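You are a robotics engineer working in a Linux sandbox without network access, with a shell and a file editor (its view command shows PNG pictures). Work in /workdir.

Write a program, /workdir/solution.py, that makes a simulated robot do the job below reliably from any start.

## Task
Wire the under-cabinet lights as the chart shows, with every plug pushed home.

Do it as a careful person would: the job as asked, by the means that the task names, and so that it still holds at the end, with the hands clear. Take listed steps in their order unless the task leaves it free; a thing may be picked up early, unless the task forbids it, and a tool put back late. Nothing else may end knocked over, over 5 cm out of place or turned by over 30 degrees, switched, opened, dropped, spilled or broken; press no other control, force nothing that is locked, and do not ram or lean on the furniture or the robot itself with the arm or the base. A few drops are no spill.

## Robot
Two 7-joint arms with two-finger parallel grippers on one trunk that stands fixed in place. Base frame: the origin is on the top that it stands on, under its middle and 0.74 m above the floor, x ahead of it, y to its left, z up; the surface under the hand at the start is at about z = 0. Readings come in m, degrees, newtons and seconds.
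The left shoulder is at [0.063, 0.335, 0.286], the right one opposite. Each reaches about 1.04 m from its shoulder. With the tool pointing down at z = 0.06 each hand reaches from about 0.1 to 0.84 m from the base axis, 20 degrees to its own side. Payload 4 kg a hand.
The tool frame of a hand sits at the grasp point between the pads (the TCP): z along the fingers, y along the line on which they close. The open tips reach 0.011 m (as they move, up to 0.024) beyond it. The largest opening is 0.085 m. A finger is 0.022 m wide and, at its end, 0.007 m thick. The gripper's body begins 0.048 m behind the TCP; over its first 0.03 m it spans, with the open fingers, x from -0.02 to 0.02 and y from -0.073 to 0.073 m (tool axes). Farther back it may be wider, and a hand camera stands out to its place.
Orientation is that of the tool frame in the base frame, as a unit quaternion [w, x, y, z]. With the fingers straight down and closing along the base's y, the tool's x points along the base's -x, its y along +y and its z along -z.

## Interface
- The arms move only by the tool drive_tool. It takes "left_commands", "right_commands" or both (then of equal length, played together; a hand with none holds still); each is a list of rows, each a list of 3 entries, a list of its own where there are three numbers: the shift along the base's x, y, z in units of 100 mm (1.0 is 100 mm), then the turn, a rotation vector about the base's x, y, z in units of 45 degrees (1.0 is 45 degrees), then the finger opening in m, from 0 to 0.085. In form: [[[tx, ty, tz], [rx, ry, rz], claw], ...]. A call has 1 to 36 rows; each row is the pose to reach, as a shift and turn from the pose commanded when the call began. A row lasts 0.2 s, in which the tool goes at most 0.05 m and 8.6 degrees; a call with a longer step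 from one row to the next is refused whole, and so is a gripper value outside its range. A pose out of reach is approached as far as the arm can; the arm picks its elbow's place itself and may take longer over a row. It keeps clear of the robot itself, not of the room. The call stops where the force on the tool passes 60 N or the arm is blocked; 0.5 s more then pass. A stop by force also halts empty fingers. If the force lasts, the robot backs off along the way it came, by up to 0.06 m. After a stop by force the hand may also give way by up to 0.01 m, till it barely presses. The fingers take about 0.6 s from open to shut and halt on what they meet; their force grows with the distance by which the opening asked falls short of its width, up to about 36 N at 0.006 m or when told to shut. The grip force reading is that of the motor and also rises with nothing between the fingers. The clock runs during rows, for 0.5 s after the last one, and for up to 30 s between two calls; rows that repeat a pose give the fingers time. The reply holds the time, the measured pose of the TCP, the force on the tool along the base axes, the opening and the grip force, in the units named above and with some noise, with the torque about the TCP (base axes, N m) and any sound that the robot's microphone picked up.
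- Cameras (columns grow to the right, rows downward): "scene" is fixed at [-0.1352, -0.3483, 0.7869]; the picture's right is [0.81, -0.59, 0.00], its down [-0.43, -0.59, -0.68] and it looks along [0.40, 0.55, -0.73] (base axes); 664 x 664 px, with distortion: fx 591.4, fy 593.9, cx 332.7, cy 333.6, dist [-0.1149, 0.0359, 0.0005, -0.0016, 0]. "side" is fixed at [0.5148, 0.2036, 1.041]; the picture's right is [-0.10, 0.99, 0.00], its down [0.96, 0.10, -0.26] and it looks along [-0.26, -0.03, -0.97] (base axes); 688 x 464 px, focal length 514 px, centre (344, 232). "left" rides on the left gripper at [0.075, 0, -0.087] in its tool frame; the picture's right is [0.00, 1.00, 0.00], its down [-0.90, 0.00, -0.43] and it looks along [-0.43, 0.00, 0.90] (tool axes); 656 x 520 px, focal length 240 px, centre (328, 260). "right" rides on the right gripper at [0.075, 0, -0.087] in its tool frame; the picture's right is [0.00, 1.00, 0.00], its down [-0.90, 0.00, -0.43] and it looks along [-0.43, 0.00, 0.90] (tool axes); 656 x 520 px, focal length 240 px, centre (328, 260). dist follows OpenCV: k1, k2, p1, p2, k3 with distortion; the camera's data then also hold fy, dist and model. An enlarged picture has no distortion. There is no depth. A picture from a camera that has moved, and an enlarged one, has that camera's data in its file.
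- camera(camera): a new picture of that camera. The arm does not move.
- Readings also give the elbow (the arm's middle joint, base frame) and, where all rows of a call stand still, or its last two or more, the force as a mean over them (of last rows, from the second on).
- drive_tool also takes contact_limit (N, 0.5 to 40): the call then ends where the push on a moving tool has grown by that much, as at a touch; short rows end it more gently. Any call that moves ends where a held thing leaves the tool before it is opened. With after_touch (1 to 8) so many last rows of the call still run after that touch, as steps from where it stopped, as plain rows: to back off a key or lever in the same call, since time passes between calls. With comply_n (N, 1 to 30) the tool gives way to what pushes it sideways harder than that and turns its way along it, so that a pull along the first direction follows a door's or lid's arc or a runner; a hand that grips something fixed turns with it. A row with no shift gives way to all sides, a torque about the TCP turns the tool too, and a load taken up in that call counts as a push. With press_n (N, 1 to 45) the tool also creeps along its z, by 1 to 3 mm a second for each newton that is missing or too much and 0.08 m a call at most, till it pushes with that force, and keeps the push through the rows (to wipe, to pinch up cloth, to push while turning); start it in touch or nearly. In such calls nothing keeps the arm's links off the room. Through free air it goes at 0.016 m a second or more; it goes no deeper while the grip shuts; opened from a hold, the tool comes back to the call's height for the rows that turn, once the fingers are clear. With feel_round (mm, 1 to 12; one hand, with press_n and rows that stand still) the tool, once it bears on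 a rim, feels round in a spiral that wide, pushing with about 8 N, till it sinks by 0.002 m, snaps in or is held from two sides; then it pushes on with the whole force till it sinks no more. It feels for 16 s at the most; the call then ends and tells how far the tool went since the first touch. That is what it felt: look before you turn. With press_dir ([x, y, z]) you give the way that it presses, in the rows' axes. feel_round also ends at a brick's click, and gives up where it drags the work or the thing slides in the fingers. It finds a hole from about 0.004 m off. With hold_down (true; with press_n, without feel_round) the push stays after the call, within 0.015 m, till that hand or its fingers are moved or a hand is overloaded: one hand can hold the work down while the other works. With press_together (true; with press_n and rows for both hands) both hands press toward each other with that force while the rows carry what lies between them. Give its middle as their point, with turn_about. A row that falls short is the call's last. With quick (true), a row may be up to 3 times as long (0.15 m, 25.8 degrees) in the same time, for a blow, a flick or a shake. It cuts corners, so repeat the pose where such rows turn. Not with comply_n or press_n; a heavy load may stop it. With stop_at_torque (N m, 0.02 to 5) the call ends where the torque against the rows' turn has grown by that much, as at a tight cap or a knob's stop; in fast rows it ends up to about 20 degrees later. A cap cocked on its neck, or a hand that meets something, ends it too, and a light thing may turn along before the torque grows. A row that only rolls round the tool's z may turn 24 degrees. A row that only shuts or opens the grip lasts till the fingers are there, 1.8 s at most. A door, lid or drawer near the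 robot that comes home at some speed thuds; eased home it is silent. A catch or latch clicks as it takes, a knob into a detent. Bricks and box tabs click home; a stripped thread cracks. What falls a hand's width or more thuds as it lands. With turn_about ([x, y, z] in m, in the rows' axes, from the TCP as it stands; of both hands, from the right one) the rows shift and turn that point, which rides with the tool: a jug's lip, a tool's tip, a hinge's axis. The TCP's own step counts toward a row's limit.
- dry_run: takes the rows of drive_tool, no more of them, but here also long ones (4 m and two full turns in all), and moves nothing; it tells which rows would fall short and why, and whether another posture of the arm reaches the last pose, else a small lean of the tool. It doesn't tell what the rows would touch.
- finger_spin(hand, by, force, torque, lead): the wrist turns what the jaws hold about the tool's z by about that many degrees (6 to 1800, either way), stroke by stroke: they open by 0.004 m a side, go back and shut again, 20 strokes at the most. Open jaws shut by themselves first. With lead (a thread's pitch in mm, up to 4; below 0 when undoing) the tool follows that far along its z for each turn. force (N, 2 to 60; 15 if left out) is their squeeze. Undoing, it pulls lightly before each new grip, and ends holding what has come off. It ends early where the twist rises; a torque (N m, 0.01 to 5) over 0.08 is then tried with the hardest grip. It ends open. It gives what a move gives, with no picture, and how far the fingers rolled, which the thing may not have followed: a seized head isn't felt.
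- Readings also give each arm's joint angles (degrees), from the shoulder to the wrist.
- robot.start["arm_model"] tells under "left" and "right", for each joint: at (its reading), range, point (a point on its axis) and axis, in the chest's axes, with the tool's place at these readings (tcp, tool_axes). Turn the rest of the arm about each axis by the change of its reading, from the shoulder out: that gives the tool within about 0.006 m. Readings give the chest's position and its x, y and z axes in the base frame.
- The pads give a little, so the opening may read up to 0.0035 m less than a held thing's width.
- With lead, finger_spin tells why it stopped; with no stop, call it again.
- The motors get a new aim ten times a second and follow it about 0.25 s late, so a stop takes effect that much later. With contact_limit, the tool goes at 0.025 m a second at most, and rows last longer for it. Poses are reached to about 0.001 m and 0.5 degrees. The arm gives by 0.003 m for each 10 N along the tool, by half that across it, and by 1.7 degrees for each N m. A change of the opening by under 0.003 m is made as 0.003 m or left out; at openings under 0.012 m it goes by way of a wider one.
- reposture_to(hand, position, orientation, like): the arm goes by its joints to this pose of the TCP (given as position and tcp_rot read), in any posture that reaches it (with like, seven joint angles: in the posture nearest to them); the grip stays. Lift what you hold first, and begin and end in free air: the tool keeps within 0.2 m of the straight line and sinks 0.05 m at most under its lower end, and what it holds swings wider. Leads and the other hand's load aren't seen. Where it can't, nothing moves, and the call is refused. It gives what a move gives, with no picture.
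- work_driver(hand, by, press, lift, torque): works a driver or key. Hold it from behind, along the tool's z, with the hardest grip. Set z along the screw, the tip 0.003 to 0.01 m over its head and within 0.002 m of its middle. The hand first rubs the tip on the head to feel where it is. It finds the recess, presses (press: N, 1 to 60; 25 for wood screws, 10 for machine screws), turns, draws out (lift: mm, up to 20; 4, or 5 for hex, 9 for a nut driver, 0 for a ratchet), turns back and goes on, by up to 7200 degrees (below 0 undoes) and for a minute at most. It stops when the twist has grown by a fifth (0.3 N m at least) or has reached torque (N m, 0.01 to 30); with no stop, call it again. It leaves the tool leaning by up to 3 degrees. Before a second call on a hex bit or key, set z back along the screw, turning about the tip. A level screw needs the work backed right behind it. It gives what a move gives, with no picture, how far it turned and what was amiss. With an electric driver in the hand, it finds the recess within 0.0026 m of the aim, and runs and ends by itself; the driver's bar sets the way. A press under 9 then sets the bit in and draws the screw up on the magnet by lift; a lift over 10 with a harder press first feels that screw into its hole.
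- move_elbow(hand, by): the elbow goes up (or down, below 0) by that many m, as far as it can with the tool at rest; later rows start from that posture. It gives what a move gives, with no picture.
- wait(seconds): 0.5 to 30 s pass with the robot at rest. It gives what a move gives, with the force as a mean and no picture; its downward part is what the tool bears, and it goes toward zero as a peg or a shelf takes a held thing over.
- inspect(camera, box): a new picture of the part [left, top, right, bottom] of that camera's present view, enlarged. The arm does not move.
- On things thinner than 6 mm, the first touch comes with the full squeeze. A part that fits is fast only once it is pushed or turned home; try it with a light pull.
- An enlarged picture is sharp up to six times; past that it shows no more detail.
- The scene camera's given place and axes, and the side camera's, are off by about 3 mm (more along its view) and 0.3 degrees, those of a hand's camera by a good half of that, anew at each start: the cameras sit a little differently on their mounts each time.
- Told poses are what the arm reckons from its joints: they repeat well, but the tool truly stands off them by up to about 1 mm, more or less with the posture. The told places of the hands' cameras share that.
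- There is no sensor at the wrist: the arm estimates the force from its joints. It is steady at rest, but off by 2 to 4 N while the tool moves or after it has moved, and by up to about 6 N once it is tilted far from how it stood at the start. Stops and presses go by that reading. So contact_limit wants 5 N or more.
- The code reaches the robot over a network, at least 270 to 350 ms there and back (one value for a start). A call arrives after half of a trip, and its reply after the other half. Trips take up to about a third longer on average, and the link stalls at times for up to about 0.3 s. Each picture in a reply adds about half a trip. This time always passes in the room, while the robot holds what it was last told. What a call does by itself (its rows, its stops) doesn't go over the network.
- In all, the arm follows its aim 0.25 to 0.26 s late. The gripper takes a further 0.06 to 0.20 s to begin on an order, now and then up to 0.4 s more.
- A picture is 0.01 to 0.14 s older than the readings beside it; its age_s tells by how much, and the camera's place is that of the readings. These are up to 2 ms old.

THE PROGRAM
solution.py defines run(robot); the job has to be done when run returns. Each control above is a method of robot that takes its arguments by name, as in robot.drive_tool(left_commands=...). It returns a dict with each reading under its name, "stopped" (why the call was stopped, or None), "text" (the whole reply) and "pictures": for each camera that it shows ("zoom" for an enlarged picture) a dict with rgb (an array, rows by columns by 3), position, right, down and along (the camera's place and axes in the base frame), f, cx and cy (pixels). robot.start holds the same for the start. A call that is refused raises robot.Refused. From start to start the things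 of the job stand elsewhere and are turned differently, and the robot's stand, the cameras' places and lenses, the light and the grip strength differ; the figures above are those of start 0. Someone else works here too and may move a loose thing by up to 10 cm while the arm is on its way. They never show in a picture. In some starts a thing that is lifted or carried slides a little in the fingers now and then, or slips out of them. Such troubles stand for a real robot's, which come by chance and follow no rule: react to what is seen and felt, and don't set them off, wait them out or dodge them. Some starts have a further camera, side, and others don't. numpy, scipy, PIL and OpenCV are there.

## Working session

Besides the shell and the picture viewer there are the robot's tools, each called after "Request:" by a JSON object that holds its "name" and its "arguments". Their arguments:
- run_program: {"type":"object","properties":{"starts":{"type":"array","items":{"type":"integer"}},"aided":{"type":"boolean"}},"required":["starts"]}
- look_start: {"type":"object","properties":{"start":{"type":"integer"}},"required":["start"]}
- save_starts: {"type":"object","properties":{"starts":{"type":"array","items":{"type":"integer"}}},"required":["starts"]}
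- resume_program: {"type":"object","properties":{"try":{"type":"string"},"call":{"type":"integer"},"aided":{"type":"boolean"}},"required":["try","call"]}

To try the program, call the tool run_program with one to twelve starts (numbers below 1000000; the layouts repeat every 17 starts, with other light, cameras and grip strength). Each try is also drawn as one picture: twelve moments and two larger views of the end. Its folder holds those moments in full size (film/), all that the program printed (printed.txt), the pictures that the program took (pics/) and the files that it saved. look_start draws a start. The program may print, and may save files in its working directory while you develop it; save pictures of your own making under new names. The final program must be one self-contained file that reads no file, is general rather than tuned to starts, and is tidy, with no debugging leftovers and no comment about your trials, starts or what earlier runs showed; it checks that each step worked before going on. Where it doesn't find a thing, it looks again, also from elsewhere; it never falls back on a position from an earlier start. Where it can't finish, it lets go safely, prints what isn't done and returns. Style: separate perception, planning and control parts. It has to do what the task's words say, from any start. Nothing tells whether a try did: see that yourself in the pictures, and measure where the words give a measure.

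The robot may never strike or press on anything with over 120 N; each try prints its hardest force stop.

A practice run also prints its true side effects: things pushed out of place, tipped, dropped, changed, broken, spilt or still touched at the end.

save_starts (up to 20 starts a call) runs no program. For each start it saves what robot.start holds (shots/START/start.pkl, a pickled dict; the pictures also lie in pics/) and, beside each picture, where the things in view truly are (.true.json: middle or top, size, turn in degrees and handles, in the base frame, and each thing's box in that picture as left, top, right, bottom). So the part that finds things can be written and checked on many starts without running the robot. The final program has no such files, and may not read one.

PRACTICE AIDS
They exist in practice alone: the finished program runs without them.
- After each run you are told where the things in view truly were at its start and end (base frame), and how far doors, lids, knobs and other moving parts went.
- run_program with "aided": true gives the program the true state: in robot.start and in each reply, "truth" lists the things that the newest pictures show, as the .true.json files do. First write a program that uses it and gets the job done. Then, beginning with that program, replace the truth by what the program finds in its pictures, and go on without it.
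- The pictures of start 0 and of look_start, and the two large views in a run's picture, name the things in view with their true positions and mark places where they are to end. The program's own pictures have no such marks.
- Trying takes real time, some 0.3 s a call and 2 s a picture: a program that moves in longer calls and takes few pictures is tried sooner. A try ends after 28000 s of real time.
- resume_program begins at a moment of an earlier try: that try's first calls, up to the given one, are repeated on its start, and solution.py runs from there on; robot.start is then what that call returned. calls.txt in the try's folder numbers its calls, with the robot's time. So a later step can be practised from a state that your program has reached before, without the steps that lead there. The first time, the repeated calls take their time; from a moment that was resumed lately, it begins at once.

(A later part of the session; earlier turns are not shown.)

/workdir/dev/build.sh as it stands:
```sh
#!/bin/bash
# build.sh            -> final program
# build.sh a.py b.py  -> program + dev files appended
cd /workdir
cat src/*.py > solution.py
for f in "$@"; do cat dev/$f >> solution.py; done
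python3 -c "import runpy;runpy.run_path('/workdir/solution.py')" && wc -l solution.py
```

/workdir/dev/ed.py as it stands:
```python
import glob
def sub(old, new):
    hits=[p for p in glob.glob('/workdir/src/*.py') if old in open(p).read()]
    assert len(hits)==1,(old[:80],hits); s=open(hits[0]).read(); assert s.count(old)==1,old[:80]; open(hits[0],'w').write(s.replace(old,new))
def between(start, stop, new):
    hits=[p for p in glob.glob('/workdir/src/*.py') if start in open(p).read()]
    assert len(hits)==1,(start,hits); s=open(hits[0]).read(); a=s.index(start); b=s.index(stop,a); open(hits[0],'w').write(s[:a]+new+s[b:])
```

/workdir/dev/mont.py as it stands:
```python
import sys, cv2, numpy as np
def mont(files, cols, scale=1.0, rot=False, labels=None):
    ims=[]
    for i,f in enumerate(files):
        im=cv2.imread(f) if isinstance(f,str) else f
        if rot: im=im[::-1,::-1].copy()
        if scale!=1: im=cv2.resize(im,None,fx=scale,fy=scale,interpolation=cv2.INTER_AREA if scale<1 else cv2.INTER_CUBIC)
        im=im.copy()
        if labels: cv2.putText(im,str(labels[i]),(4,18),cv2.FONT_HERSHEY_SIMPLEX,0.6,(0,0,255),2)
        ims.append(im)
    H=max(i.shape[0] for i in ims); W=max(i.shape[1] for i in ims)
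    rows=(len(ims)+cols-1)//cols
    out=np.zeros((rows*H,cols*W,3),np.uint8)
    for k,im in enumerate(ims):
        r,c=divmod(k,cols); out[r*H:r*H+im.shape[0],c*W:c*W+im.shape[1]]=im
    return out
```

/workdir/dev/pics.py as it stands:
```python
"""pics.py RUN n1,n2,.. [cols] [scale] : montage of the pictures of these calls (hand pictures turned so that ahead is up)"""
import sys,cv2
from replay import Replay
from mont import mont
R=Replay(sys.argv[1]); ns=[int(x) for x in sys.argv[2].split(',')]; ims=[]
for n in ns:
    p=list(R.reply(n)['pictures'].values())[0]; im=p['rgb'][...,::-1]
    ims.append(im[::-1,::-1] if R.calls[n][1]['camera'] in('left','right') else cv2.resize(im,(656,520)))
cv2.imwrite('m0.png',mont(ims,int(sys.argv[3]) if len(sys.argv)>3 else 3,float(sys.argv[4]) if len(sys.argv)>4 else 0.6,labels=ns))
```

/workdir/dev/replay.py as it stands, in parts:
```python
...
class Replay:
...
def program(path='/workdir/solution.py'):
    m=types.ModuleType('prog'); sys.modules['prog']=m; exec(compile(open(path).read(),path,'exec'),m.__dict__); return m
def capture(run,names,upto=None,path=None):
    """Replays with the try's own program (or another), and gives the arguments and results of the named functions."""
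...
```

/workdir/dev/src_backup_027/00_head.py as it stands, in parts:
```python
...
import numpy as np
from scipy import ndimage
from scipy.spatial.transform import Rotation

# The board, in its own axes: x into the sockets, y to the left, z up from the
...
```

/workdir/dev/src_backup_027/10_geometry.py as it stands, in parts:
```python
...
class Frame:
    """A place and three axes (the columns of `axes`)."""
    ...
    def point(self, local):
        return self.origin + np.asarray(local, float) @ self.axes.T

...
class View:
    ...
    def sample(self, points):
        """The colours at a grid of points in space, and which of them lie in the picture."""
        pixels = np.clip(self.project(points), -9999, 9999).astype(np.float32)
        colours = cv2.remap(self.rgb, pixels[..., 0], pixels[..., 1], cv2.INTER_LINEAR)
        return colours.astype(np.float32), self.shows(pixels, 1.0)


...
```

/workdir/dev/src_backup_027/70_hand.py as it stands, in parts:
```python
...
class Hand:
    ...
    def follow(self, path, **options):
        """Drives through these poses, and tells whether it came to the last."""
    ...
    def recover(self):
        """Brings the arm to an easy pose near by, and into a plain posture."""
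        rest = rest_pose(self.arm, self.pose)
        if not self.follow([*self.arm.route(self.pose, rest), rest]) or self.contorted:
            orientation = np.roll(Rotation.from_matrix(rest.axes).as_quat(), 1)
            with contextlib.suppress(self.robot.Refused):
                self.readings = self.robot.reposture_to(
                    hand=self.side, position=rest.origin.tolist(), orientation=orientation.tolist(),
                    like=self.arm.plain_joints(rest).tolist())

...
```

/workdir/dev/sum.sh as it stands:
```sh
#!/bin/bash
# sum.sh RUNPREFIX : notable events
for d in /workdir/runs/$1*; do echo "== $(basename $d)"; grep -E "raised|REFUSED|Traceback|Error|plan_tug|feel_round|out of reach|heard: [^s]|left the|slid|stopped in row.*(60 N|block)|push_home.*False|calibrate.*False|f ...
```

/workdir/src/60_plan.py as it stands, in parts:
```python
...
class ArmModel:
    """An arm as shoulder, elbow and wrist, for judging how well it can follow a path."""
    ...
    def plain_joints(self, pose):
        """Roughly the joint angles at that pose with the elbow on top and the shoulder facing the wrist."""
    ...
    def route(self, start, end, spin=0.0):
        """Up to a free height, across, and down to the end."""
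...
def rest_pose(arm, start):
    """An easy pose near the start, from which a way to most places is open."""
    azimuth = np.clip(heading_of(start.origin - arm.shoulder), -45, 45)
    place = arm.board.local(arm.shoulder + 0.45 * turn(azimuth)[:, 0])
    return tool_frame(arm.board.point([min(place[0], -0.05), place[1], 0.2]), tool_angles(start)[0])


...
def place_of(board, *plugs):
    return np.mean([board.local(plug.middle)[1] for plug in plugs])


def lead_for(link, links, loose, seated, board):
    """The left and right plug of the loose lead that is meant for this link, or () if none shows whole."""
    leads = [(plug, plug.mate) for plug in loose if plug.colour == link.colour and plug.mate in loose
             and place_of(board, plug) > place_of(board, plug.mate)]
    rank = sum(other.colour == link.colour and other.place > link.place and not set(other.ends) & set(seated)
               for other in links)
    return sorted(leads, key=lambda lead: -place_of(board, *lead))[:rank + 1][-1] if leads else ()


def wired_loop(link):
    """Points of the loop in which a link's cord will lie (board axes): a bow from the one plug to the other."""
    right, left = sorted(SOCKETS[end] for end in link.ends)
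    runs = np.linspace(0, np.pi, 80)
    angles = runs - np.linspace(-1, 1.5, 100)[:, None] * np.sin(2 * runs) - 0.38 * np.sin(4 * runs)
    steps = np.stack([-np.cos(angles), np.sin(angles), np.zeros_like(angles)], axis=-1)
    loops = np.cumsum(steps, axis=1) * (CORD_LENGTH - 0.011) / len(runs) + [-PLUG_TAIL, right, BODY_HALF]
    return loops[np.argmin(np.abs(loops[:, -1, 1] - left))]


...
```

```bash
cd /workdir/dev && python3 pics.py 029_start7016 24,100,101,119,190,191,231,246,259,272,291,292 4 0.6; python3 - <<'EOF'
import replay,numpy as np
R=replay.Replay('029_start7003'); m=replay.program(); st=R.start
chest=m.Frame(np.array(st["chest position"]), np.array(st["chest axes"]).T); arm=m.ArmModel(st['arm_model']['right'],chest)
for n in [x for x in range(95,215) if isinstance(R.calls[x][2],dict) and 'right_position' in R.calls[x][2] and 'right_commands' in R.calls[x][1]][::4]+[176,177,178]:
    r=R.calls[n][2]; q=r['right_tcp_rot']; p=m.Frame(np.array(r['right_position']),m.Rotation.from_quat([*q[1:],q[0]]).as_matrix())
    print(n,p.origin.round(2),r['right_joint angles'],arm.plain_joints(p)[0].round(), np.round(r['right_elbow'],2))
EOF
```

```text
95 [ 0.36 -0.14  0.05] [4.2, 47.9, -47.5, 110.3, 43.3, 56.7, 103.0] 35.0 [ 0.37 -0.31  0.57]
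99 [ 0.37 -0.14  0.05] [3.8, 48.7, -47.4, 108.5, 43.0, 57.9, 104.6] 34.0 [ 0.37 -0.32  0.57]
106 [0.31 0.1  0.05] [31.6, 54.8, -49.1, 93.9, 48.9, 54.8, 99.7] 60.0 [ 0.35 -0.16  0.53]
111 [ 0.35 -0.03  0.05] [13.0, 47.9, -47.7, 107.6, 44.2, 47.6, 96.0] 44.0 [ 0.36 -0.27  0.57]
115 [ 0.37 -0.03  0.05] [11.3, 49.7, -48.5, 104.3, 42.8, 50.1, 99.9] 42.0 [ 0.37 -0.28  0.56]
119 [ 0.38 -0.03  0.1 ] [9.0, 45.1, -52.1, 102.4, 39.2, 55.2, 102.7] 41.0 [ 0.35 -0.29  0.59]
126 [0.3  0.15 0.03] [36.7, 61.1, -52.0, 87.3, 55.0, 58.5, 116.8] 64.0 [ 0.36 -0.12  0.49]
131 [0.35 0.15 0.05] [35.5, 58.5, -46.0, 79.0, 44.4, 60.9, 90.6] 58.0 [ 0.35 -0.13  0.51]
135 [0.37 0.15 0.05] [34.3, 61.1, -46.9, 73.4, 42.1, 65.2, 96.6] 56.0 [ 0.37 -0.13  0.49]
139 [0.24 0.19 0.3 ] [48.2, 42.2, -51.5, 59.4, 31.9, 91.1, 89.4] 70.0 [ 0.25 -0.13  0.6 ]
146 [0.3  0.3  0.03] [58.3, 71.1, -37.6, 44.7, 38.3, 73.0, 69.0] 70.0 [0.27 0.   0.43]
151 [0.36 0.19 0.05] [39.9, 62.0, -44.8, 68.5, 42.9, 65.8, 94.5] 60.0 [ 0.35 -0.1   0.49]
155 [0.37 0.19 0.05] [39.4, 62.1, -44.8, 68.4, 42.7, 65.5, 95.4] 59.0 [ 0.35 -0.1   0.49]
162 [0.32 0.34 0.05] [60.3, 72.3, -42.6, 40.3, 49.9, 73.1, 114.1] 72.0 [0.26 0.01 0.42]
167 [0.35 0.27 0.05] [46.8, 61.0, -41.1, 69.5, 49.4, 54.2, 84.1] 65.0 [ 0.32 -0.07  0.49]
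171 [0.37 0.27 0.05] [44.7, 62.4, -42.5, 66.9, 47.9, 55.3, 89.2] 63.0 [ 0.33 -0.07  0.48]
175 [0.37 0.25 0.1 ] [43.5, 57.0, -43.1, 69.5, 46.5, 57.3, 88.6] 63.0 [ 0.32 -0.09  0.52]
179 [ 0.33 -0.03  0.2 ] [5.3, 34.3, -64.8, 102.6, 33.9, 65.5, 98.7] 48.0 [ 0.29 -0.32  0.64]
186 [ 0.31 -0.27  0.03] [-27.5, 45.4, -50.7, 133.5, 56.4, 35.1, 91.0] 9.0 [ 0.32 -0.47  0.58]
191 [ 0.36 -0.25  0.05] [-15.2, 48.2, -55.4, 119.9, 51.8, 57.1, 105.5] 22.0 [ 0.36 -0.42  0.57]
195 [ 0.37 -0.25  0.05] [-15.3, 49.1, -55.0, 117.2, 51.4, 58.6, 107.7] 21.0 [ 0.36 -0.42  0.56]
199 [ 0.33 -0.03  0.2 ] [5.9, 33.7, -63.5, 102.6, 33.3, 64.9, 99.9] 48.0 [ 0.29 -0.32  0.64]
205 [ 0.25 -0.21  0.15] [-94.8, -39.7, -95.2, 124.8, -32.9, 69.7, 51.4] 32.0 [ 0.07 -0.06  0.61]
211 [ 0.23 -0.14  0.04] [24.5, 33.9, -8.1, 131.8, -21.9, 29.6, -29.2] 31.0 [ 0.28 -0.24  0.64]
176 [ 0.24 -0.16  0.3 ] [-54.7, 18.9, -114.7, 113.1, 17.9, 75.6, 114.1] 42.0 [ 0.12 -0.44  0.69]
177 [ 0.33 -0.03  0.2 ] [6.6, 33.3, -62.6, 102.6, 32.8, 64.7, 99.7] 48.0 [ 0.29 -0.31  0.64]
178 [ 0.25 -0.16  0.3 ] [-52.5, 20.0, -113.6, 113.0, 18.7, 76.0, 112.9] 42.0 [ 0.13 -0.45  0.68]
```

View /workdir/dev/m0.png

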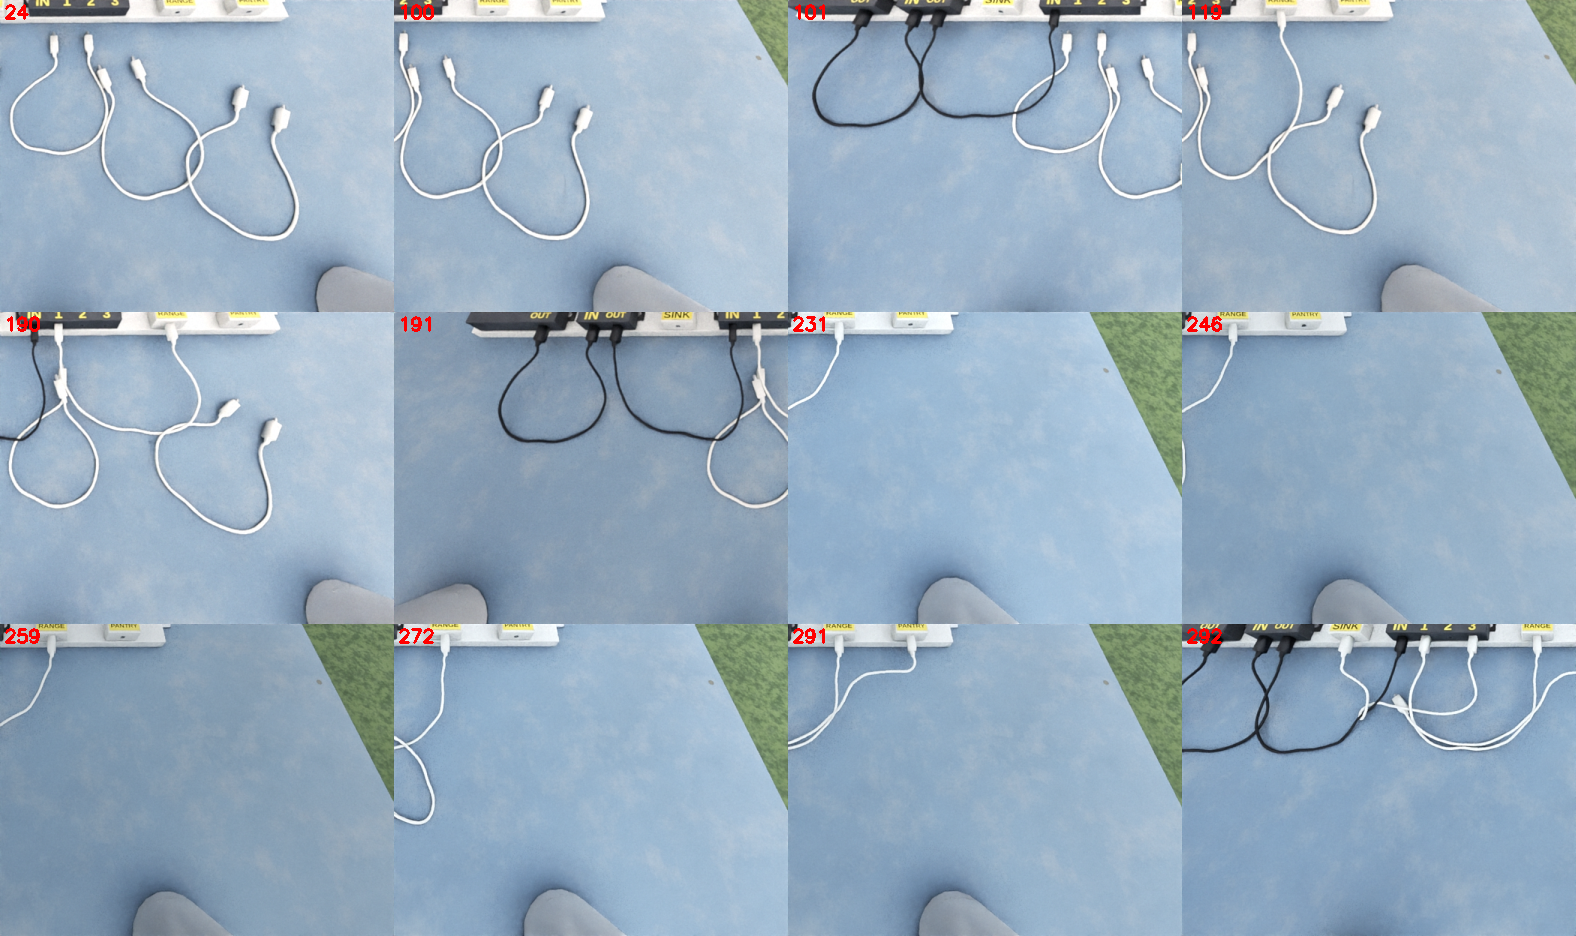

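```bash
cd /workdir/dev && python3 - <<'EOF'
from ed import *
between('def lead_for(','def wired_loop(','''def lead_for(link, links, loose, seated, board):
    """The left and right plug of the loose lead that falls to this link, or () unless that lead shows whole."""
    leads = [(plug, plug.mate) for plug in loose if plug.colour == link.colour and plug.mate in loose
             and place_of(board, plug) > place_of(board, plug.mate)]
    rivals = [other for other in links if other.colour == link.colour and not set(other.ends) & set(seated)]
    matches = linear_sum_assignment([[(other.place - place_of(board, *lead)) ** 2 for lead in leads]
                                     for other in rivals])
    return next((leads[column] for row, column in zip(*matches) if rivals[row] == link), ())


''')
sub('''from scipy import ndimage
''','''from scipy import ndimage
from scipy.optimize import linear_sum_assignment
''')
sub('''        rest = rest_pose(self.arm, self.pose)
        if not self.follow([*self.arm.route(self.pose, rest), rest]) or self.contorted:''','''        rest, was_contorted = rest_pose(self.arm, self.pose), self.contorted
        if not self.follow([*self.arm.route(self.pose, rest), rest]) or was_contorted or self.contorted:''')
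EOF
python3 -c "
from scipy.optimize import linear_sum_assignment as l
print(l([[],[]]))"; cd .. && dev/build.sh hooks.py spies.py && cd dev && python3 replay.py 029_start7003 30; grep -E "plan_order|plan_transfer|Trace" replay.txt | cut -c1-200; python3 -c "print([(s,s%17) for s in range(7140,7157)])"
```

```text
(array([], dtype=int64), array([], dtype=int64))
2265 solution.py
replay ends at 31
replay ends at 32
plan_order [0.0s] NOTE [2, 1, 0, 3, 4] of 10 plugs
plan_transfer [0.2s] right w[ 0.29  -0.043]h-3 -> SINK pitch 0 roll 0 seat 0 cost 0.0 sure 146
[(7140, 0), (7141, 1), (7142, 2), (7143, 3), (7144, 4), (7145, 5), (7146, 6), (7147, 7), (7148, 8), (7149, 9), (7150, 10), (7151, 11), (7152, 12), (7153, 13), (7154, 14), (7155, 15), (7156, 16)]
```

Request:
{"name": "run_program", "arguments": {"starts": [7149,7150,7151,7140,7141,7145,7147,7152,7153,7142], "aided": true}}

```text
start 7149: the program ran to its end; ended at 564 s after 255 calls; force stops 0; side effects: none; picture: runs/030_start7149/film.png
truly, at the start (base frame, m): black link lead middle [0.305, -0.205, 0.002]; black plug middle [0.258, -0.104, 0.006], turned 10.0 degrees; black plug middle [0.314, -0.094, 0.006], turned 10.0 degrees; black link lead middle [0.356, -0.082, 0.002]; black plug middle [0.381, 0.027, 0.006], turned -28.0 degrees; black plug middle [0.43, 0.001, 0.006], turned -28.0 degrees; white link lead middle [0.575, -0.07, 0.002]; white plug middle [0.523, 0.029, 0.006], turned 13.0 degrees; white plug middle [0.578, 0.041, 0.006], turned 12.0 degrees; white link lead middle [0.647, -0.097, 0.004]; white plug middle [0.66, 0.014, 0.006], turned -21.0 degrees; white plug middle [0.712, -0.006, 0.006], turned -21.0 degrees; white link lead middle [0.963, -0.094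, 0.002]; white plug middle [0.919, 0.009, 0.006], turned 8.0 degrees; white plug middle [0.974, 0.017, 0.006], turned 8.0 degrees; wiring chart middle [0.562, 0.33, 0.133], turned -1.0 degrees
truly, at the end (base frame, m): black link lead middle [0.312, -0.035, 0.014]; black plug middle [0.28, 0.073, 0.031], turned 0.0 degrees; black plug middle [0.361, 0.074, 0.031], turned 0.0 degrees; black link lead middle [0.481, -0.035, 0.013]; black plug middle [0.399, 0.073, 0.031], turned 0.0 degrees; black plug middle [0.583, 0.074, 0.031], turned 0.0 degrees; white link lead middle [0.598, -0.032, 0.014]; white plug middle [0.495, 0.074, 0.031], turned 1.0 degrees; white plug middle [0.697, 0.073, 0.031], turned -1.0 degrees; white link lead middle [0.712, -0.033, 0.013]; white plug middle [0.621, 0.074, 0.031], turned 1.0 degrees; white plug middle [0.8, 0.073, 0.031], turned -1.0 degrees; white link lead middle [0.78, -0.027, 0.02]; white plug middle [0.659, 0.073, 0.031], turned 0.0 degrees; white plug middle [0.915, 0.073, 0.032], turned 0.0 degrees; wiring chart middle [0.562, 0.33, 0.133], turned -1.0 degrees

start 7150: the program ran to its end; ended at 648 s after 275 calls; force stops 0; side effects: none; picture: runs/030_start7150/film.png
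truly, at the start (base frame, m): black link lead middle [0.35, -0.152, 0.002]; black plug middle [0.283, -0.063, 0.006], turned 23.0 degrees; black plug middle [0.334, -0.041, 0.006], turned 23.0 degrees; black link lead middle [0.533, -0.125, 0.003]; black plug middle [0.443, -0.057, 0.006], turned 44.0 degrees; black plug middle [0.488, -0.023, 0.006], turned 34.0 degrees; white link lead middle [0.533, -0.114, 0.004]; white plug middle [0.552, -0.004, 0.006], turned -28.0 degrees; white plug middle [0.604, -0.027, 0.006], turned -25.0 degrees; white link lead middle [0.656, -0.189, 0.002]; white plug middle [0.635, -0.079, 0.006], turned -3.0 degrees; white plug middle [0.691, -0.083, 0.006], turned -3.0 degrees; white link lead middle [0.836, -0.198, 0.002]; white plug middle [0.864, -0.09, 0.006], turned -30.0 degrees; white plug middle [0.913, -0.117, 0.006], turned -30.0 degrees; wiring chart middle [0.572, 0.329, 0.133], turned -1.0 degrees
truly, at the end (base frame, m): black link lead middle [0.324, -0.034, 0.013]; black plug middle [0.28, 0.073, 0.031], turned 0.0 degrees; black plug middle [0.361, 0.074, 0.031], turned 0.0 degrees; black link lead middle [0.489, -0.032, 0.012]; black plug middle [0.399, 0.073, 0.031], turned 1.0 degrees; black plug middle [0.583, 0.074, 0.031], turned -1.0 degrees; white link lead middle [0.595, -0.031, 0.014]; white plug middle [0.495, 0.074, 0.031], turned 1.0 degrees; white plug middle [0.697, 0.074, 0.031], turned -1.0 degrees; white link lead middle [0.707, -0.032, 0.013]; white plug middle [0.621, 0.074, 0.031], turned 1.0 degrees; white plug middle [0.8, 0.073, 0.031], turned -1.0 degrees; white link lead middle [0.781, -0.027, 0.018]; white plug middle [0.659, 0.074, 0.031], turned 0.0 degrees; white plug middle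 [0.914, 0.073, 0.031], turned -1.0 degrees; wiring chart middle [0.572, 0.329, 0.133], turned -1.0 degrees

start 7151: the program ran to its end; ended at 585 s after 264 calls; force stops 0; side effects: none; picture: runs/030_start7151/film.png
truly, at the start (base frame, m): black link lead middle [0.279, -0.168, 0.002]; black plug middle [0.266, -0.057, 0.006], turned -8.0 degrees; black plug middle [0.322, -0.065, 0.006], turned -8.0 degrees; black link lead middle [0.412, -0.117, 0.002]; black plug middle [0.417, -0.006, 0.006], turned -17.0 degrees; black plug middle [0.47, -0.023, 0.006], turned -17.0 degrees; white link lead middle [0.604, -0.082, 0.003]; white plug middle [0.607, 0.021, 0.006], turned -4.0 degrees; white plug middle [0.663, 0.017, 0.006], turned -4.0 degrees; white link lead middle [0.659, -0.15, 0.003]; white plug middle [0.682, -0.041, 0.006], turned -26.0 degrees; white plug middle [0.732, -0.066, 0.006], turned -26.0 degrees; white link lead middle [0.929, -0.214, 0.002]; white plug middle [0.884, -0.112, 0.006], turned 9.0 degrees; white plug middle [0.94, -0.103, 0.006], turned 9.0 degrees; wiring chart middle [0.558, 0.321, 0.133], turned 1.0 degrees
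truly, at the end (base frame, m): black link lead middle [0.324, -0.034, 0.014]; black plug middle [0.28, 0.074, 0.031], turned 0.0 degrees; black plug middle [0.361, 0.074, 0.031], turned 0.0 degrees; black link lead middle [0.492, -0.033, 0.012]; black plug middle [0.399, 0.074, 0.031], turned 0.0 degrees; black plug middle [0.583, 0.073, 0.031], turned -1.0 degrees; white link lead middle [0.582, -0.029, 0.015]; white plug middle [0.495, 0.074, 0.031], turned 0.0 degrees; white plug middle [0.697, 0.074, 0.031], turned -1.0 degrees; white link lead middle [0.718, -0.031, 0.014]; white plug middle [0.621, 0.073, 0.031], turned 2.0 degrees; white plug middle [0.8, 0.073, 0.031], turned -1.0 degrees; white link lead middle [0.784, -0.029, 0.016]; white plug middle [0.659, 0.073, 0.031], turned -1.0 degrees; white plug middle [0.915, 0.073, 0.031], turned -2.0 degrees; wiring chart middle [0.558, 0.321, 0.133], turned 1.0 degrees

start 7140: the program ran to its end; ended at 590 s after 258 calls; force stops 0; side effects: none; picture: runs/030_start7140/film.png
truly, at the start (base frame, m): black link lead middle [0.279, 0.479, 0.002]; black plug middle [0.391, 0.485, 0.006], turned -101.0 degrees; black plug middle [0.38, 0.43, 0.006], turned -101.0 degrees; black link lead middle [0.215, 0.2, 0.003]; black plug middle [0.32, 0.237, 0.006], turned -85.0 degrees; black plug middle [0.325, 0.182, 0.006], turned -84.0 degrees; white link lead middle [0.251, 0.107, 0.003]; white plug middle [0.362, 0.113, 0.006], turned -102.0 degrees; white plug middle [0.351, 0.059, 0.006], turned -102.0 degrees; white link lead middle [0.187, -0.021, 0.003]; white plug middle [0.303, -0.011, 0.006], turned -95.0 degrees; white plug middle [0.286, -0.07, 0.006], turned -104.0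 degrees; white link lead middle [0.191, -0.141, 0.002]; white plug middle [0.303, -0.155, 0.006], turned -110.0 degrees; white plug middle [0.281, -0.207, 0.006], turned -113.0 degrees; wiring chart middle [0.676, 0.106, 0.133], turned -92.0 degrees
truly, at the end (base frame, m): black link lead middle [0.316, 0.376, 0.013]; black plug middle [0.424, 0.42, 0.031], turned -90.0 degrees; black plug middle [0.424, 0.339, 0.031], turned -91.0 degrees; black link lead middle [0.317, 0.214, 0.013]; black plug middle [0.424, 0.301, 0.031], turned -89.0 degrees; black plug middle [0.424, 0.117, 0.031], turned -90.0 degrees; white link lead middle [0.319, 0.1, 0.012]; white plug middle [0.424, 0.205, 0.031], turned -89.0 degrees; white plug middle [0.424, 0.003, 0.031], turned -91.0 degrees; white link lead middle [0.317, -0.015, 0.013]; white plug middle [0.424, 0.079, 0.031], turned -90.0 degrees; white plug middle [0.424, -0.1, 0.031], turned -91.0 degrees; white link lead middle [0.324, -0.089, 0.014]; white plug middle [0.424, 0.041, 0.031], turned -90.0 degrees; white plug middle [0.424, -0.215, 0.031], turned -91.0 degrees

start 7141: the program ran to its end; ended at 540 s after 243 calls; force stops 0; side effects: none; picture: runs/030_start7141/film.png
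truly, at the start (base frame, m): black link lead middle [0.268, 0.231, 0.002]; black plug middle [0.379, 0.243, 0.006], turned -99.0 degrees; black plug middle [0.37, 0.187, 0.006], turned -99.0 degrees; black link lead middle [0.21, 0.085, 0.002]; black plug middle [0.318, 0.112, 0.006], turned -90.0 degrees; black plug middle [0.318, 0.056, 0.006], turned -91.0 degrees; white link lead middle [0.262, -0.046, 0.002]; white plug middle [0.373, -0.053, 0.006], turned -108.0 degrees; white plug middle [0.355, -0.106, 0.006], turned -108.0 degrees; white link lead middle [0.179, -0.161, 0.002]; white plug middle [0.287, -0.132, 0.006], turned -89.0 degrees; white plug middle [0.287, -0.188, 0.006], turned -89.0 degrees; white link lead middle [0.206, -0.334, 0.002]; white plug middle [0.312, -0.368, 0.006], turned -122.0 degrees; white plug middle [0.283, -0.415, 0.006], turned -122.0 degrees; wiring chart middle [0.672, 0.017, 0.133], turned -89.0 degrees
truly, at the end (base frame, m): black link lead middle [0.316, 0.232, 0.014]; black plug middle [0.424, 0.27, 0.031], turned -90.0 degrees; black plug middle [0.424, 0.189, 0.031], turned -90.0 degrees; black link lead middle [0.315, 0.077, 0.014]; black plug middle [0.424, 0.151, 0.031], turned -89.0 degrees; black plug middle [0.423, -0.032, 0.031], turned -93.0 degrees; white link lead middle [0.319, -0.055, 0.011]; white plug middle [0.424, 0.055, 0.031], turned -90.0 degrees; white plug middle [0.424, -0.147, 0.031], turned -90.0 degrees; white link lead middle [0.318, -0.158, 0.013]; white plug middle [0.424, -0.071, 0.031], turned -90.0 degrees; white plug middle [0.424, -0.25, 0.031], turned -91.0 degrees; white link lead middle [0.324, -0.24, 0.013]; white plug middle [0.424, -0.109, 0.031], turned -91.0 degrees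; white plug middle [0.424, -0.365, 0.031], turned -90.0 degrees

start 7145: the program ran to its end; ended at 617 s after 272 calls; force stops 0; side effects: none; picture: runs/030_start7145/film.png
truly, at the start (base frame, m): black link lead middle [0.248, 0.377, 0.002]; black plug middle [0.357, 0.351, 0.006], turned -118.0 degrees; black plug middle [0.331, 0.301, 0.006], turned -118.0 degrees; black link lead middle [0.278, 0.143, 0.002]; black plug middle [0.383, 0.105, 0.006], turned -124.0 degrees; black plug middle [0.352, 0.059, 0.006], turned -124.0 degrees; white link lead middle [0.222, -0.056, 0.002]; white plug middle [0.333, -0.042, 0.006], turned -97.0 degrees; white plug middle [0.326, -0.097, 0.006], turned -97.0 degrees; white link lead middle [0.247, -0.118, 0.004]; white plug middle [0.365, -0.15, 0.006], turned -120.0 degrees; white plug middle [0.337, -0.199, 0.006], turned -120.0 degrees; white link lead middle [0.207, -0.311, 0.002]; white plug middle [0.318, -0.298, 0.006], turned -98.0 degrees; white plug middle [0.31, -0.354, 0.006], turned -98.0 degrees; wiring chart middle [0.668, 0.046, 0.133], turned -88.0 degrees
truly, at the end (base frame, m): black link lead middle [0.316, 0.227, 0.013]; black plug middle [0.424, 0.27, 0.031], turned -90.0 degrees; black plug middle [0.424, 0.189, 0.031], turned -90.0 degrees; black link lead middle [0.317, 0.059, 0.012]; black plug middle [0.424, 0.151, 0.031], turned -89.0 degrees; black plug middle [0.424, -0.033, 0.031], turned -91.0 degrees; white link lead middle [0.348, -0.073, 0.02]; white plug middle [0.423, -0.147, 0.032], turned -90.0 degrees; white plug middle [0.424, 0.055, 0.031], turned -90.0 degrees; white link lead middle [0.309, -0.163, 0.012]; white plug middle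 [0.424, -0.071, 0.031], turned -90.0 degrees; white plug middle [0.424, -0.25, 0.031], turned -90.0 degrees; white link lead middle [0.324, -0.239, 0.015]; white plug middle [0.424, -0.109, 0.031], turned -91.0 degrees; white plug middle [0.424, -0.365, 0.031], turned -90.0 degrees

start 7147: the program ran to its end; ended at 633 s after 269 calls; force stops 0; side effects: none; picture: runs/030_start7147/film.png
truly, at the start (base frame, m): black link lead middle [0.205, 0.377, 0.002]; black plug middle [0.307, 0.42, 0.006], turned -82.0 degrees; black plug middle [0.316, 0.365, 0.006], turned -82.0 degrees; black link lead middle [0.2, 0.224, 0.002]; black plug middle [0.3, 0.273, 0.006], turned -78.0 degrees; black plug middle [0.311, 0.218, 0.006], turned -79.0 degrees; white link lead middle [0.18, 0.046, 0.002]; white plug middle [0.284, 0.086, 0.006], turned -83.0 degrees; white plug middle [0.291, 0.031, 0.006], turned -83.0 degrees; white link lead middle [0.195, -0.134, 0.002]; white plug middle [0.28, -0.062, 0.006], turned -64.0 degrees; white plug middle [0.304, -0.113, 0.006], turned -64.0 degrees; white link lead middle [0.219, -0.321, 0.002]; white plug middle [0.3, -0.244, 0.006], turned -61.0 degrees; white plug middle [0.326, -0.293, 0.006], turned -61.0 degrees; wiring chart middle [0.619, 0.059, 0.133], turned -92.0 degrees
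truly, at the end (base frame, m): black link lead middle [0.266, 0.326, 0.012]; black plug middle [0.374, 0.37, 0.031], turned -90.0 degrees; black plug middle [0.374, 0.289, 0.031], turned -90.0 degrees; black link lead middle [0.267, 0.155, 0.013]; black plug middle [0.374, 0.251, 0.031], turned -89.0 degrees; black plug middle [0.374, 0.067, 0.031], turned -90.0 degrees; white link lead middle [0.268, 0.049, 0.011]; white plug middle [0.374, 0.155, 0.031], turned -89.0 degrees; white plug middle [0.374, -0.047, 0.031], turned -91.0 degrees; white link lead middle [0.267, -0.066, 0.013]; white plug middle [0.373, 0.029, 0.031], turned -90.0 degrees; white plug middle [0.374, -0.15, 0.031], turned -91.0 degrees; white link lead middle [0.274, -0.134, 0.014]; white plug middle [0.374, -0.009, 0.031], turned -90.0 degrees; white plug middle [0.373, -0.265, 0.032], turned -90.0 degrees

start 7152: the program ran to its end; ended at 537 s after 250 calls; force stops 0; side effects: none; picture: runs/030_start7152/film.png
truly, at the start (base frame, m): black link lead middle [0.24, 0.356, 0.002]; black plug middle [0.351, 0.343, 0.006], turned -111.0 degrees; black plug middle [0.331, 0.291, 0.006], turned -111.0 degrees; black link lead middle [0.262, 0.177, 0.002]; black plug middle [0.368, 0.141, 0.006], turned -123.0 degrees; black plug middle [0.337, 0.094, 0.006], turned -123.0 degrees; white link lead middle [0.287, -0.009, 0.002]; white plug middle [0.392, -0.001, 0.006], turned -89.0 degrees; white plug middle [0.393, -0.057, 0.006], turned -89.0 degrees; white link lead middle [0.238, -0.129, 0.003]; white plug middle [0.335, -0.075, 0.006], turned -75.0 degrees; white plug middle [0.35, -0.129, 0.006], turned -74.0 degrees; white link lead middle [0.197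, -0.243, 0.003]; white plug middle [0.303, -0.276, 0.006], turned -120.0 degrees; white plug middle [0.274, -0.324, 0.006], turned -123.0 degrees; wiring chart middle [0.668, -0.02, 0.133], turned -88.0 degrees
truly, at the end (base frame, m): black link lead middle [0.316, 0.28, 0.014]; black plug middle [0.423, 0.32, 0.031], turned -89.0 degrees; black plug middle [0.424, 0.239, 0.031], turned -90.0 degrees; black link lead middle [0.317, 0.106, 0.013]; black plug middle [0.424, 0.201, 0.031], turned -89.0 degrees; black plug middle [0.423, 0.017, 0.031], turned -90.0 degrees; white link lead middle [0.33, 0.035, 0.01]; white plug middle [0.424, 0.105, 0.031], turned -90.0 degrees; white plug middle [0.424, -0.097, 0.031], turned -91.0 degrees; white link lead middle [0.34, -0.072, 0.016]; white plug middle [0.423, -0.021, 0.031], turned -90.0 degrees; white plug middle [0.423, -0.2, 0.031], turned -92.0 degrees; white link lead middle [0.327, -0.185, 0.016]; white plug middle [0.424, -0.059, 0.031], turned -90.0 degrees; white plug middle [0.423, -0.315, 0.031], turned -91.0 degrees

start 7153: the program ran to its end; ended at 514 s after 227 calls; force stops 0; side effects: none; picture: runs/030_start7153/film.png
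truly, at the start (base frame, m): black link lead middle [0.283, 0.35, 0.002]; black plug middle [0.352, 0.437, 0.006], turned -53.0 degrees; black plug middle [0.386, 0.392, 0.006], turned -53.0 degrees; black link lead middle [0.279, 0.3, 0.004]; black plug middle [0.381, 0.255, 0.006], turned -130.0 degrees; black plug middle [0.346, 0.21, 0.006], turned -126.0 degrees; white link lead middle [0.22, 0.023, 0.002]; white plug middle [0.331, 0.034, 0.006], turned -99.0 degrees; white plug middle [0.323, -0.021, 0.006], turned -99.0 degrees; white link lead middle [0.24, -0.125, 0.002]; white plug middle [0.338, -0.072, 0.006], turned -76.0 degrees; white plug middle [0.351, -0.127, 0.006], turned -76.0 degrees; white link lead middle [0.213, -0.291, 0.002]; white plug middle [0.322, -0.268, 0.006], turned -93.0 degrees; white plug middle [0.32, -0.324, 0.006], turned -93.0 degrees; wiring chart middle [0.677, 0.027, 0.133], turned -87.0 degrees
truly, at the end (base frame, m): black link lead middle [0.316, 0.325, 0.012]; black plug middle [0.424, 0.37, 0.032], turned -90.0 degrees; black plug middle [0.424, 0.289, 0.031], turned -90.0 degrees; black link lead middle [0.317, 0.156, 0.014]; black plug middle [0.424, 0.251, 0.031], turned -90.0 degrees; black plug middle [0.423, 0.067, 0.031], turned -90.0 degrees; white link lead middle [0.319, 0.052, 0.012]; white plug middle [0.424, 0.155, 0.031], turned -89.0 degrees; white plug middle [0.424, -0.047, 0.031], turned -91.0 degrees; white link lead middle [0.318, -0.062, 0.013]; white plug middle [0.424, 0.029, 0.031], turned -90.0 degrees; white plug middle [0.424, -0.15, 0.031], turned -91.0 degrees; white link lead middle [0.324, -0.14, 0.014]; white plug middle [0.424, -0.009, 0.031], turned -90.0 degrees; white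 plug middle [0.424, -0.265, 0.031], turned -91.0 degrees

start 7142: the program ran to its end; ended at 715 s after 320 calls; force stops 0; side effects: none; picture: runs/030_start7142/film.png
truly, at the start (base frame, m): black link lead middle [0.218, 0.321, 0.002]; black plug middle [0.328, 0.343, 0.006], turned -93.0 degrees; black plug middle [0.324, 0.287, 0.006], turned -93.0 degrees; black link lead middle [0.183, 0.02, 0.002]; black plug middle [0.272, 0.087, 0.006], turned -67.0 degrees; black plug middle [0.293, 0.036, 0.006], turned -67.0 degrees; white link lead middle [0.218, -0.156, 0.006]; white plug middle [0.321, -0.094, 0.006], turned -75.0 degrees; white plug middle [0.336, -0.148, 0.006], turned -75.0 degrees; white link lead middle [0.163, -0.151, 0.002]; white plug middle [0.273, -0.171, 0.006], turned -115.0 degrees; white plug middle [0.249, -0.222, 0.006], turned -115.0 degrees; white link lead middle [0.233, -0.333, 0.002]; white plug middle [0.338, -0.296, 0.006], turned -85.0 degrees; white plug middle [0.343, -0.352, 0.006], turned -85.0 degrees; wiring chart middle [0.625, 0.0, 0.133], turned -92.0 degrees
truly, at the end (base frame, m): black link lead middle [0.266, 0.226, 0.014]; black plug middle [0.373, 0.27, 0.031], turned -90.0 degrees; black plug middle [0.373, 0.189, 0.031], turned -90.0 degrees; black link lead middle [0.266, 0.041, 0.012]; black plug middle [0.373, 0.15, 0.031], turned -87.0 degrees; black plug middle [0.374, -0.033, 0.031], turned -89.0 degrees; white link lead middle [0.265, -0.041, 0.016]; white plug middle [0.374, 0.055, 0.031], turned -90.0 degrees; white plug middle [0.374, -0.147, 0.031], turned -90.0 degrees; white link lead middle [0.267, -0.17, 0.012]; white plug middle [0.374, -0.071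, 0.031], turned -90.0 degrees; white plug middle [0.374, -0.25, 0.031], turned -90.0 degrees; white link lead middle [0.274, -0.231, 0.017]; white plug middle [0.374, -0.109, 0.031], turned -89.0 degrees; white plug middle [0.374, -0.365, 0.031], turned -90.0 degrees
```

```bash
cd /workdir/dev; ./sum.sh 030 150 | grep -v is_touched | sed 's/\[0\.[0-9]s\] //; s/ 0.0018//; s/  */ /g'
```

```text
== 030_start7140
plan_order NOTE [0, 2, 1, 3, 4] of 10 plugs
plan_tug w[ 0.302 -0.011]h11 left at [ 0.2613 -0.019 ] h-12 pitch 0 open 0.014 shift [-0.0483 0.0129 0. ] cost 0.8
plan_tug w[0.268 0.021]h45 left at [ 0.238 -0.0082 ] h28 pitch 0 open 0.014 shift [-0.0606 0.035 0. ] cost 1.3
snaps: 24 14 14 24 24 24 24 14 24 24 min certainty: 9 9 10 
== 030_start7141
plan_order NOTE [0, 1, 3, 2, 4] of 10 plugs
plan_tug w[ 0.369 -0.052]h-18 right at [ 0.3231 -0.0294 ] h-13 pitch 0 open 0.03 shift [0. 0.09 0. ] cost 6.1
rest_pose NOTE rest
recover NOTE False [-29.4, 14.4, -3.4, 111.4, 1.0, 54.2, 172.4]
snaps: 14 24 24 24 14 14 14 14 24 24 min certainty: 18 18 28 
== 030_start7142
rest_pose NOTE rest
recover NOTE False [45.5, 20.5, -4.3, 102.4, 1.8, 57.2, 99.4]
plan_order NOTE [0, 1, 3, 2, 4] of 10 plugs
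plan_tug w[ 0.284 -0.168]h16 left at [ 0.2109 -0.1644 ] h162 pitch 20 open 0.014 shift [-0.0779 0.045 0. ] cost 2.9
plan_tug w[ 0.214 -0.13 ]h40 left at [ 0.1284 -0.1794 ] h47 pitch -20 open 0.014 shift [ 0.1835 -0.0492 0. ] cost 8.4
plan_tug w[ 0.348 -0.14 ]h45 left at [ 0.3193 -0.1684 ] h18 pitch 0 open 0.014 shift [-0.0233 -0.0869 0. ] cost 3.5
plan_relay NOTE none
plan_tug w[ 0.332 -0.238]h29 left at [ 0.2958 -0.2568 ] h4 pitch 0 open 0.014 shift [-0.075 0.1299 0. ] cost 6.5
plan_relay NOTE none
plan_tug w[ 0.324 -0.065]h22 left at [ 0.1952 -0.1105 ] h40 pitch -20 open 0.014 shift [0. 0.19 0. ] cost 5.8
plan_tug w[ 0.36 -0.119]h24 left at [ 0.3252 -0.1384 ] h55 pitch 0 open 0.014 shift [-0.07 0. 0. ] cost 0.8
plan_tug w[ 0.324 -0.065]h16 left at [ 0.2257 -0.0787 ] h5 pitch 0 open 0.014 shift [-0.075 0.1299 0. ] cost 3.9
plan_tug w[0.238 0.03 ]h51 left at [ 0.1716 -0.026 ] h19 pitch -20 open 0.014 shift [-0.045 -0.0779 0. ] cost 3.1
snaps: 24 14 24 14 24 24 14 24 24 24 min certainty: 13 13 22 
== 030_start7145
plan_order NOTE [0, 1, 3, 2, 4] of 9 plugs
plan_tug w[ 0.328 -0.042]h-7 right at [0.2327 0.0091] h-22 pitch 0 open 0.014 shift [0. 0.15 0. ] cost 5.3
plan_tug w[ 0.321 -0.098]h-7 right at [ 0.2171 -0.1264 ] h182 pitch 20 open 0.014 shift [-0.0388 0.1449 0. ] cost 4.8
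plan_tug w[ 0.267 -0.022]h-39 right at [0.2342 0.0039] h-12 pitch 0 open 0.014 shift [-0.035 0.0606 0. ] cost 1.3
plan_tug w[ 0.328 -0.041]h-6 right at [0.1901 0.0871] h185 pitch 20 open 0.014 shift [-0. -0.3 0. ] cost 13.4
plan_tug w[ 0.334 -0.047]h-43 right at [0.2382 0.0561] h6 pitch 0 open 0.014 shift [0. 0.19 0. ] cost 13.5
rest_pose NOTE rest
recover NOTE False [32.4, 18.0, -2.9, 106.3, 1.0, 55.6, 143.2]
snaps: 14 14 24 24 24 24 14 24 24 24 min certainty: 14 14 14 
== 030_start7147
read_chart [2.1s] NOTE unread
rest_pose NOTE rest
recover NOTE False [36.4, 13.1, -3.7, 113.3, 1.1, 53.6, 139.4]
plan_order NOTE [2, 1, 0, 3, 4] of 10 plugs
rest_pose NOTE rest
recover NOTE False [-49.7, 21.3, 1.1, 101.0, -0.4, 57.4, 80.6]
plan_tug w[ 0.277 -0.059]h24 left at [ 0.2389 -0.074 ] h-1 pitch 0 open 0.014 shift [-0.0606 0.035 0. ] cost 1.6
plan_tug w[ 0.222 -0.028]h45 left at [ 0.1811 -0.0615 ] h17 pitch -20 open 0.014 shift [-0.0606 0.035 0. ] cost 1.9
snaps: 24 24 24 24 14 24 14 24 24 24 min certainty: 12 12 28 
== 030_start7149
plan_order NOTE [3, 2, 1, 0, 4] of 10 plugs
plan_tug b[ 0.379 -0.07 ]h46 left at [ 0.3511 -0.1001 ] h68 pitch 0 open 0.014 shift [ 0.025 -0.0433 0. ] cost 0.8
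plan_relay NOTE none
plan_relay NOTE none
plan_tug w[0.922 0.005]h97 right at [ 0.9155 -0.0552 ] h213 pitch -35 open 0.022 shift [-0.2078 -0.12 0. ] cost 18.8
plan_tug w[0.978 0.013]h94 right at [ 0.9374 -0.1539 ] h173 pitch -35 open 0.014 shift [-0.2898 0.0776 0. ] cost 67.2
fit_held_plug none
 #242 t539.0 r 8 {'press_n': 32, 'comply_n': 3} [0.9 0.0552 0.0498] [ 89.2 -39.2 26.7] F [0.0, -0.7, -2.6] w 0.012 j7 -82.9 ['r8 the arm was blo
snaps: 14 24 24 24 14 24 24 24 24 24 min certainty: 13 13 52 
== 030_start7150
plan_order NOTE [0, 1, 3, 2, 4] of 9 plugs
rest_pose NOTE rest
recover NOTE False [-45.9, 25.2, -0.2, 95.0, 0.4, 59.8, -104.3]
plan_tug w[ 0.597 -0.037]h45 left at [ 0.5671 -0.0904 ] h95 pitch 0 open 0.014 shift [-0.045 -0.0779 0. ] cost 2.5
plan_relay NOTE w[ 0.9 -0.113]h-1 right flip 180 pitch -30 to [ 0.6724 -0.1379 0. ] h90
plan_tug w[ 0.716 -0.09 ]h29 right at [ 0.6804 -0.1109 ] h236 pitch 0 open 0.014 shift [-0.035 -0.0606 0. ] cost 1.8
snaps: 14 24 24 24 24 24 24 14 24 24 min certainty: 27 27 28 
== 030_start7151
plan_order NOTE [1, 0, 3, 2, 4] of 10 plugs
 #134 t294.2 r 8 {'press_n': 32, 'comply_n': 3} [0.7886 0.0695 0.0521] [ 89.2 -28.5 3.9] F [-1.2, 2.4, 0.7] w 0.012 j7 -121.2 ['r8 the arm was blo
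plan_tug w[0.606 0.018]h86 right at [ 0.6151 -0.0461 ] h115 pitch 0 open 0.014 shift [ 0.0869 -0.0233 0. ] cost 2.5
plan_relay NOTE none
plan_relay NOTE none
plan_tug w[ 0.885 -0.116]h97 right at [ 0.8777 -0.1772 ] h234 pitch -35 open 0.014 shift [-0.2898 0.0776 0. ] cost 5.5
plan_tug w[ 0.94 -0.107]h97 right at [ 0.9673 -0.1639 ] h161 pitch -48 open 0.022 shift [-0.2898 0.0776 0. ] cost 23.3
fit_held_plug match 0.83 0.82 moved [2.087 0.7432 0.6002] [-0.1 0.1 0.5] err [ 2.448 0.5995 -0.521 ] dh 0.3 NOTE slid
 #219 t488.5 r 8 {'press_n': 32, 'comply_n': 3} [0.9005 0.0626 0.0492] [ 89.3 -38.9 15.9] F [0.6, 0.2, -0.5] w 0.012 j7 -100.4 ['r8 the arm was blo
plan_tug w[ 0.687 -0.089]h164 right at [ 0.7348 -0.1108 ] h127 pitch -20 open 0.014 shift [-0.1159 -0.0311 0. ] cost 2.5
snaps: 14 14 14 14 14 24 24 24 24 24 min certainty: 44 44 49 
== 030_start7152
plan_order NOTE [0, 1, 2, 3, 4] of 12 plugs
plan_relay NOTE none
plan_tug w[ 0.387 -0.001]h1 right at [0.3176 0.0378] h-50 pitch 0 open 0.014 shift [-0.0311 0.1159 0. ] cost 4.4
plan_tug w[ 0.33 -0.075]h15 right at [ 0.2671 -0.0775 ] h161 pitch 20 open 0.014 shift [-0.0869 -0.0233 0. ] cost 2.5
snaps: 14 24 14 24 14 24 24 24 24 14 min certainty: 22 22 25 
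== 030_start7153
plan_order NOTE [2, 1, 0, 3, 4] of 11 plugs
snaps: 14 24 14 24 14 24 24 14 14 24 min certainty: 13 13 
```

```bash
cd /workdir/dev && cat > surveys.py <<'EOF'
"""surveys.py RUN first last : top views of the surveys, cropped"""
import sys,cv2,numpy as np,replay
from mont import mont
run=sys.argv[1]; got=replay.capture(run,['Job.survey'])['Job.survey']; a,b=int(sys.argv[2]),int(sys.argv[3]); y0=float(sys.argv[4]) if len(sys.argv)>4 else -0.08
ims=[];labs=[]
for k,(args,t,n,_) in list(enumerate(got))[a:b+1]:
    B=t.board; col,row=np.meshgrid(np.arange(600),np.arange(340))
    P=B.point(np.stack([0.02-row*0.001,y0+0.3-col*0.001,0*row+0.004],-1)); im=np.zeros((340,600,3),np.uint8)
    for v in t.views:
        c,s=v.sample(P); im[s]=c[s][:,::-1]
    ims.append(im); labs.append(f'{k} #{n}')
cv2.imwrite('m0.png',mont(ims,4,0.66,labels=labs))
EOF
python3 surveys.py 030_start7142 4 15
```

```text
(no output)
```

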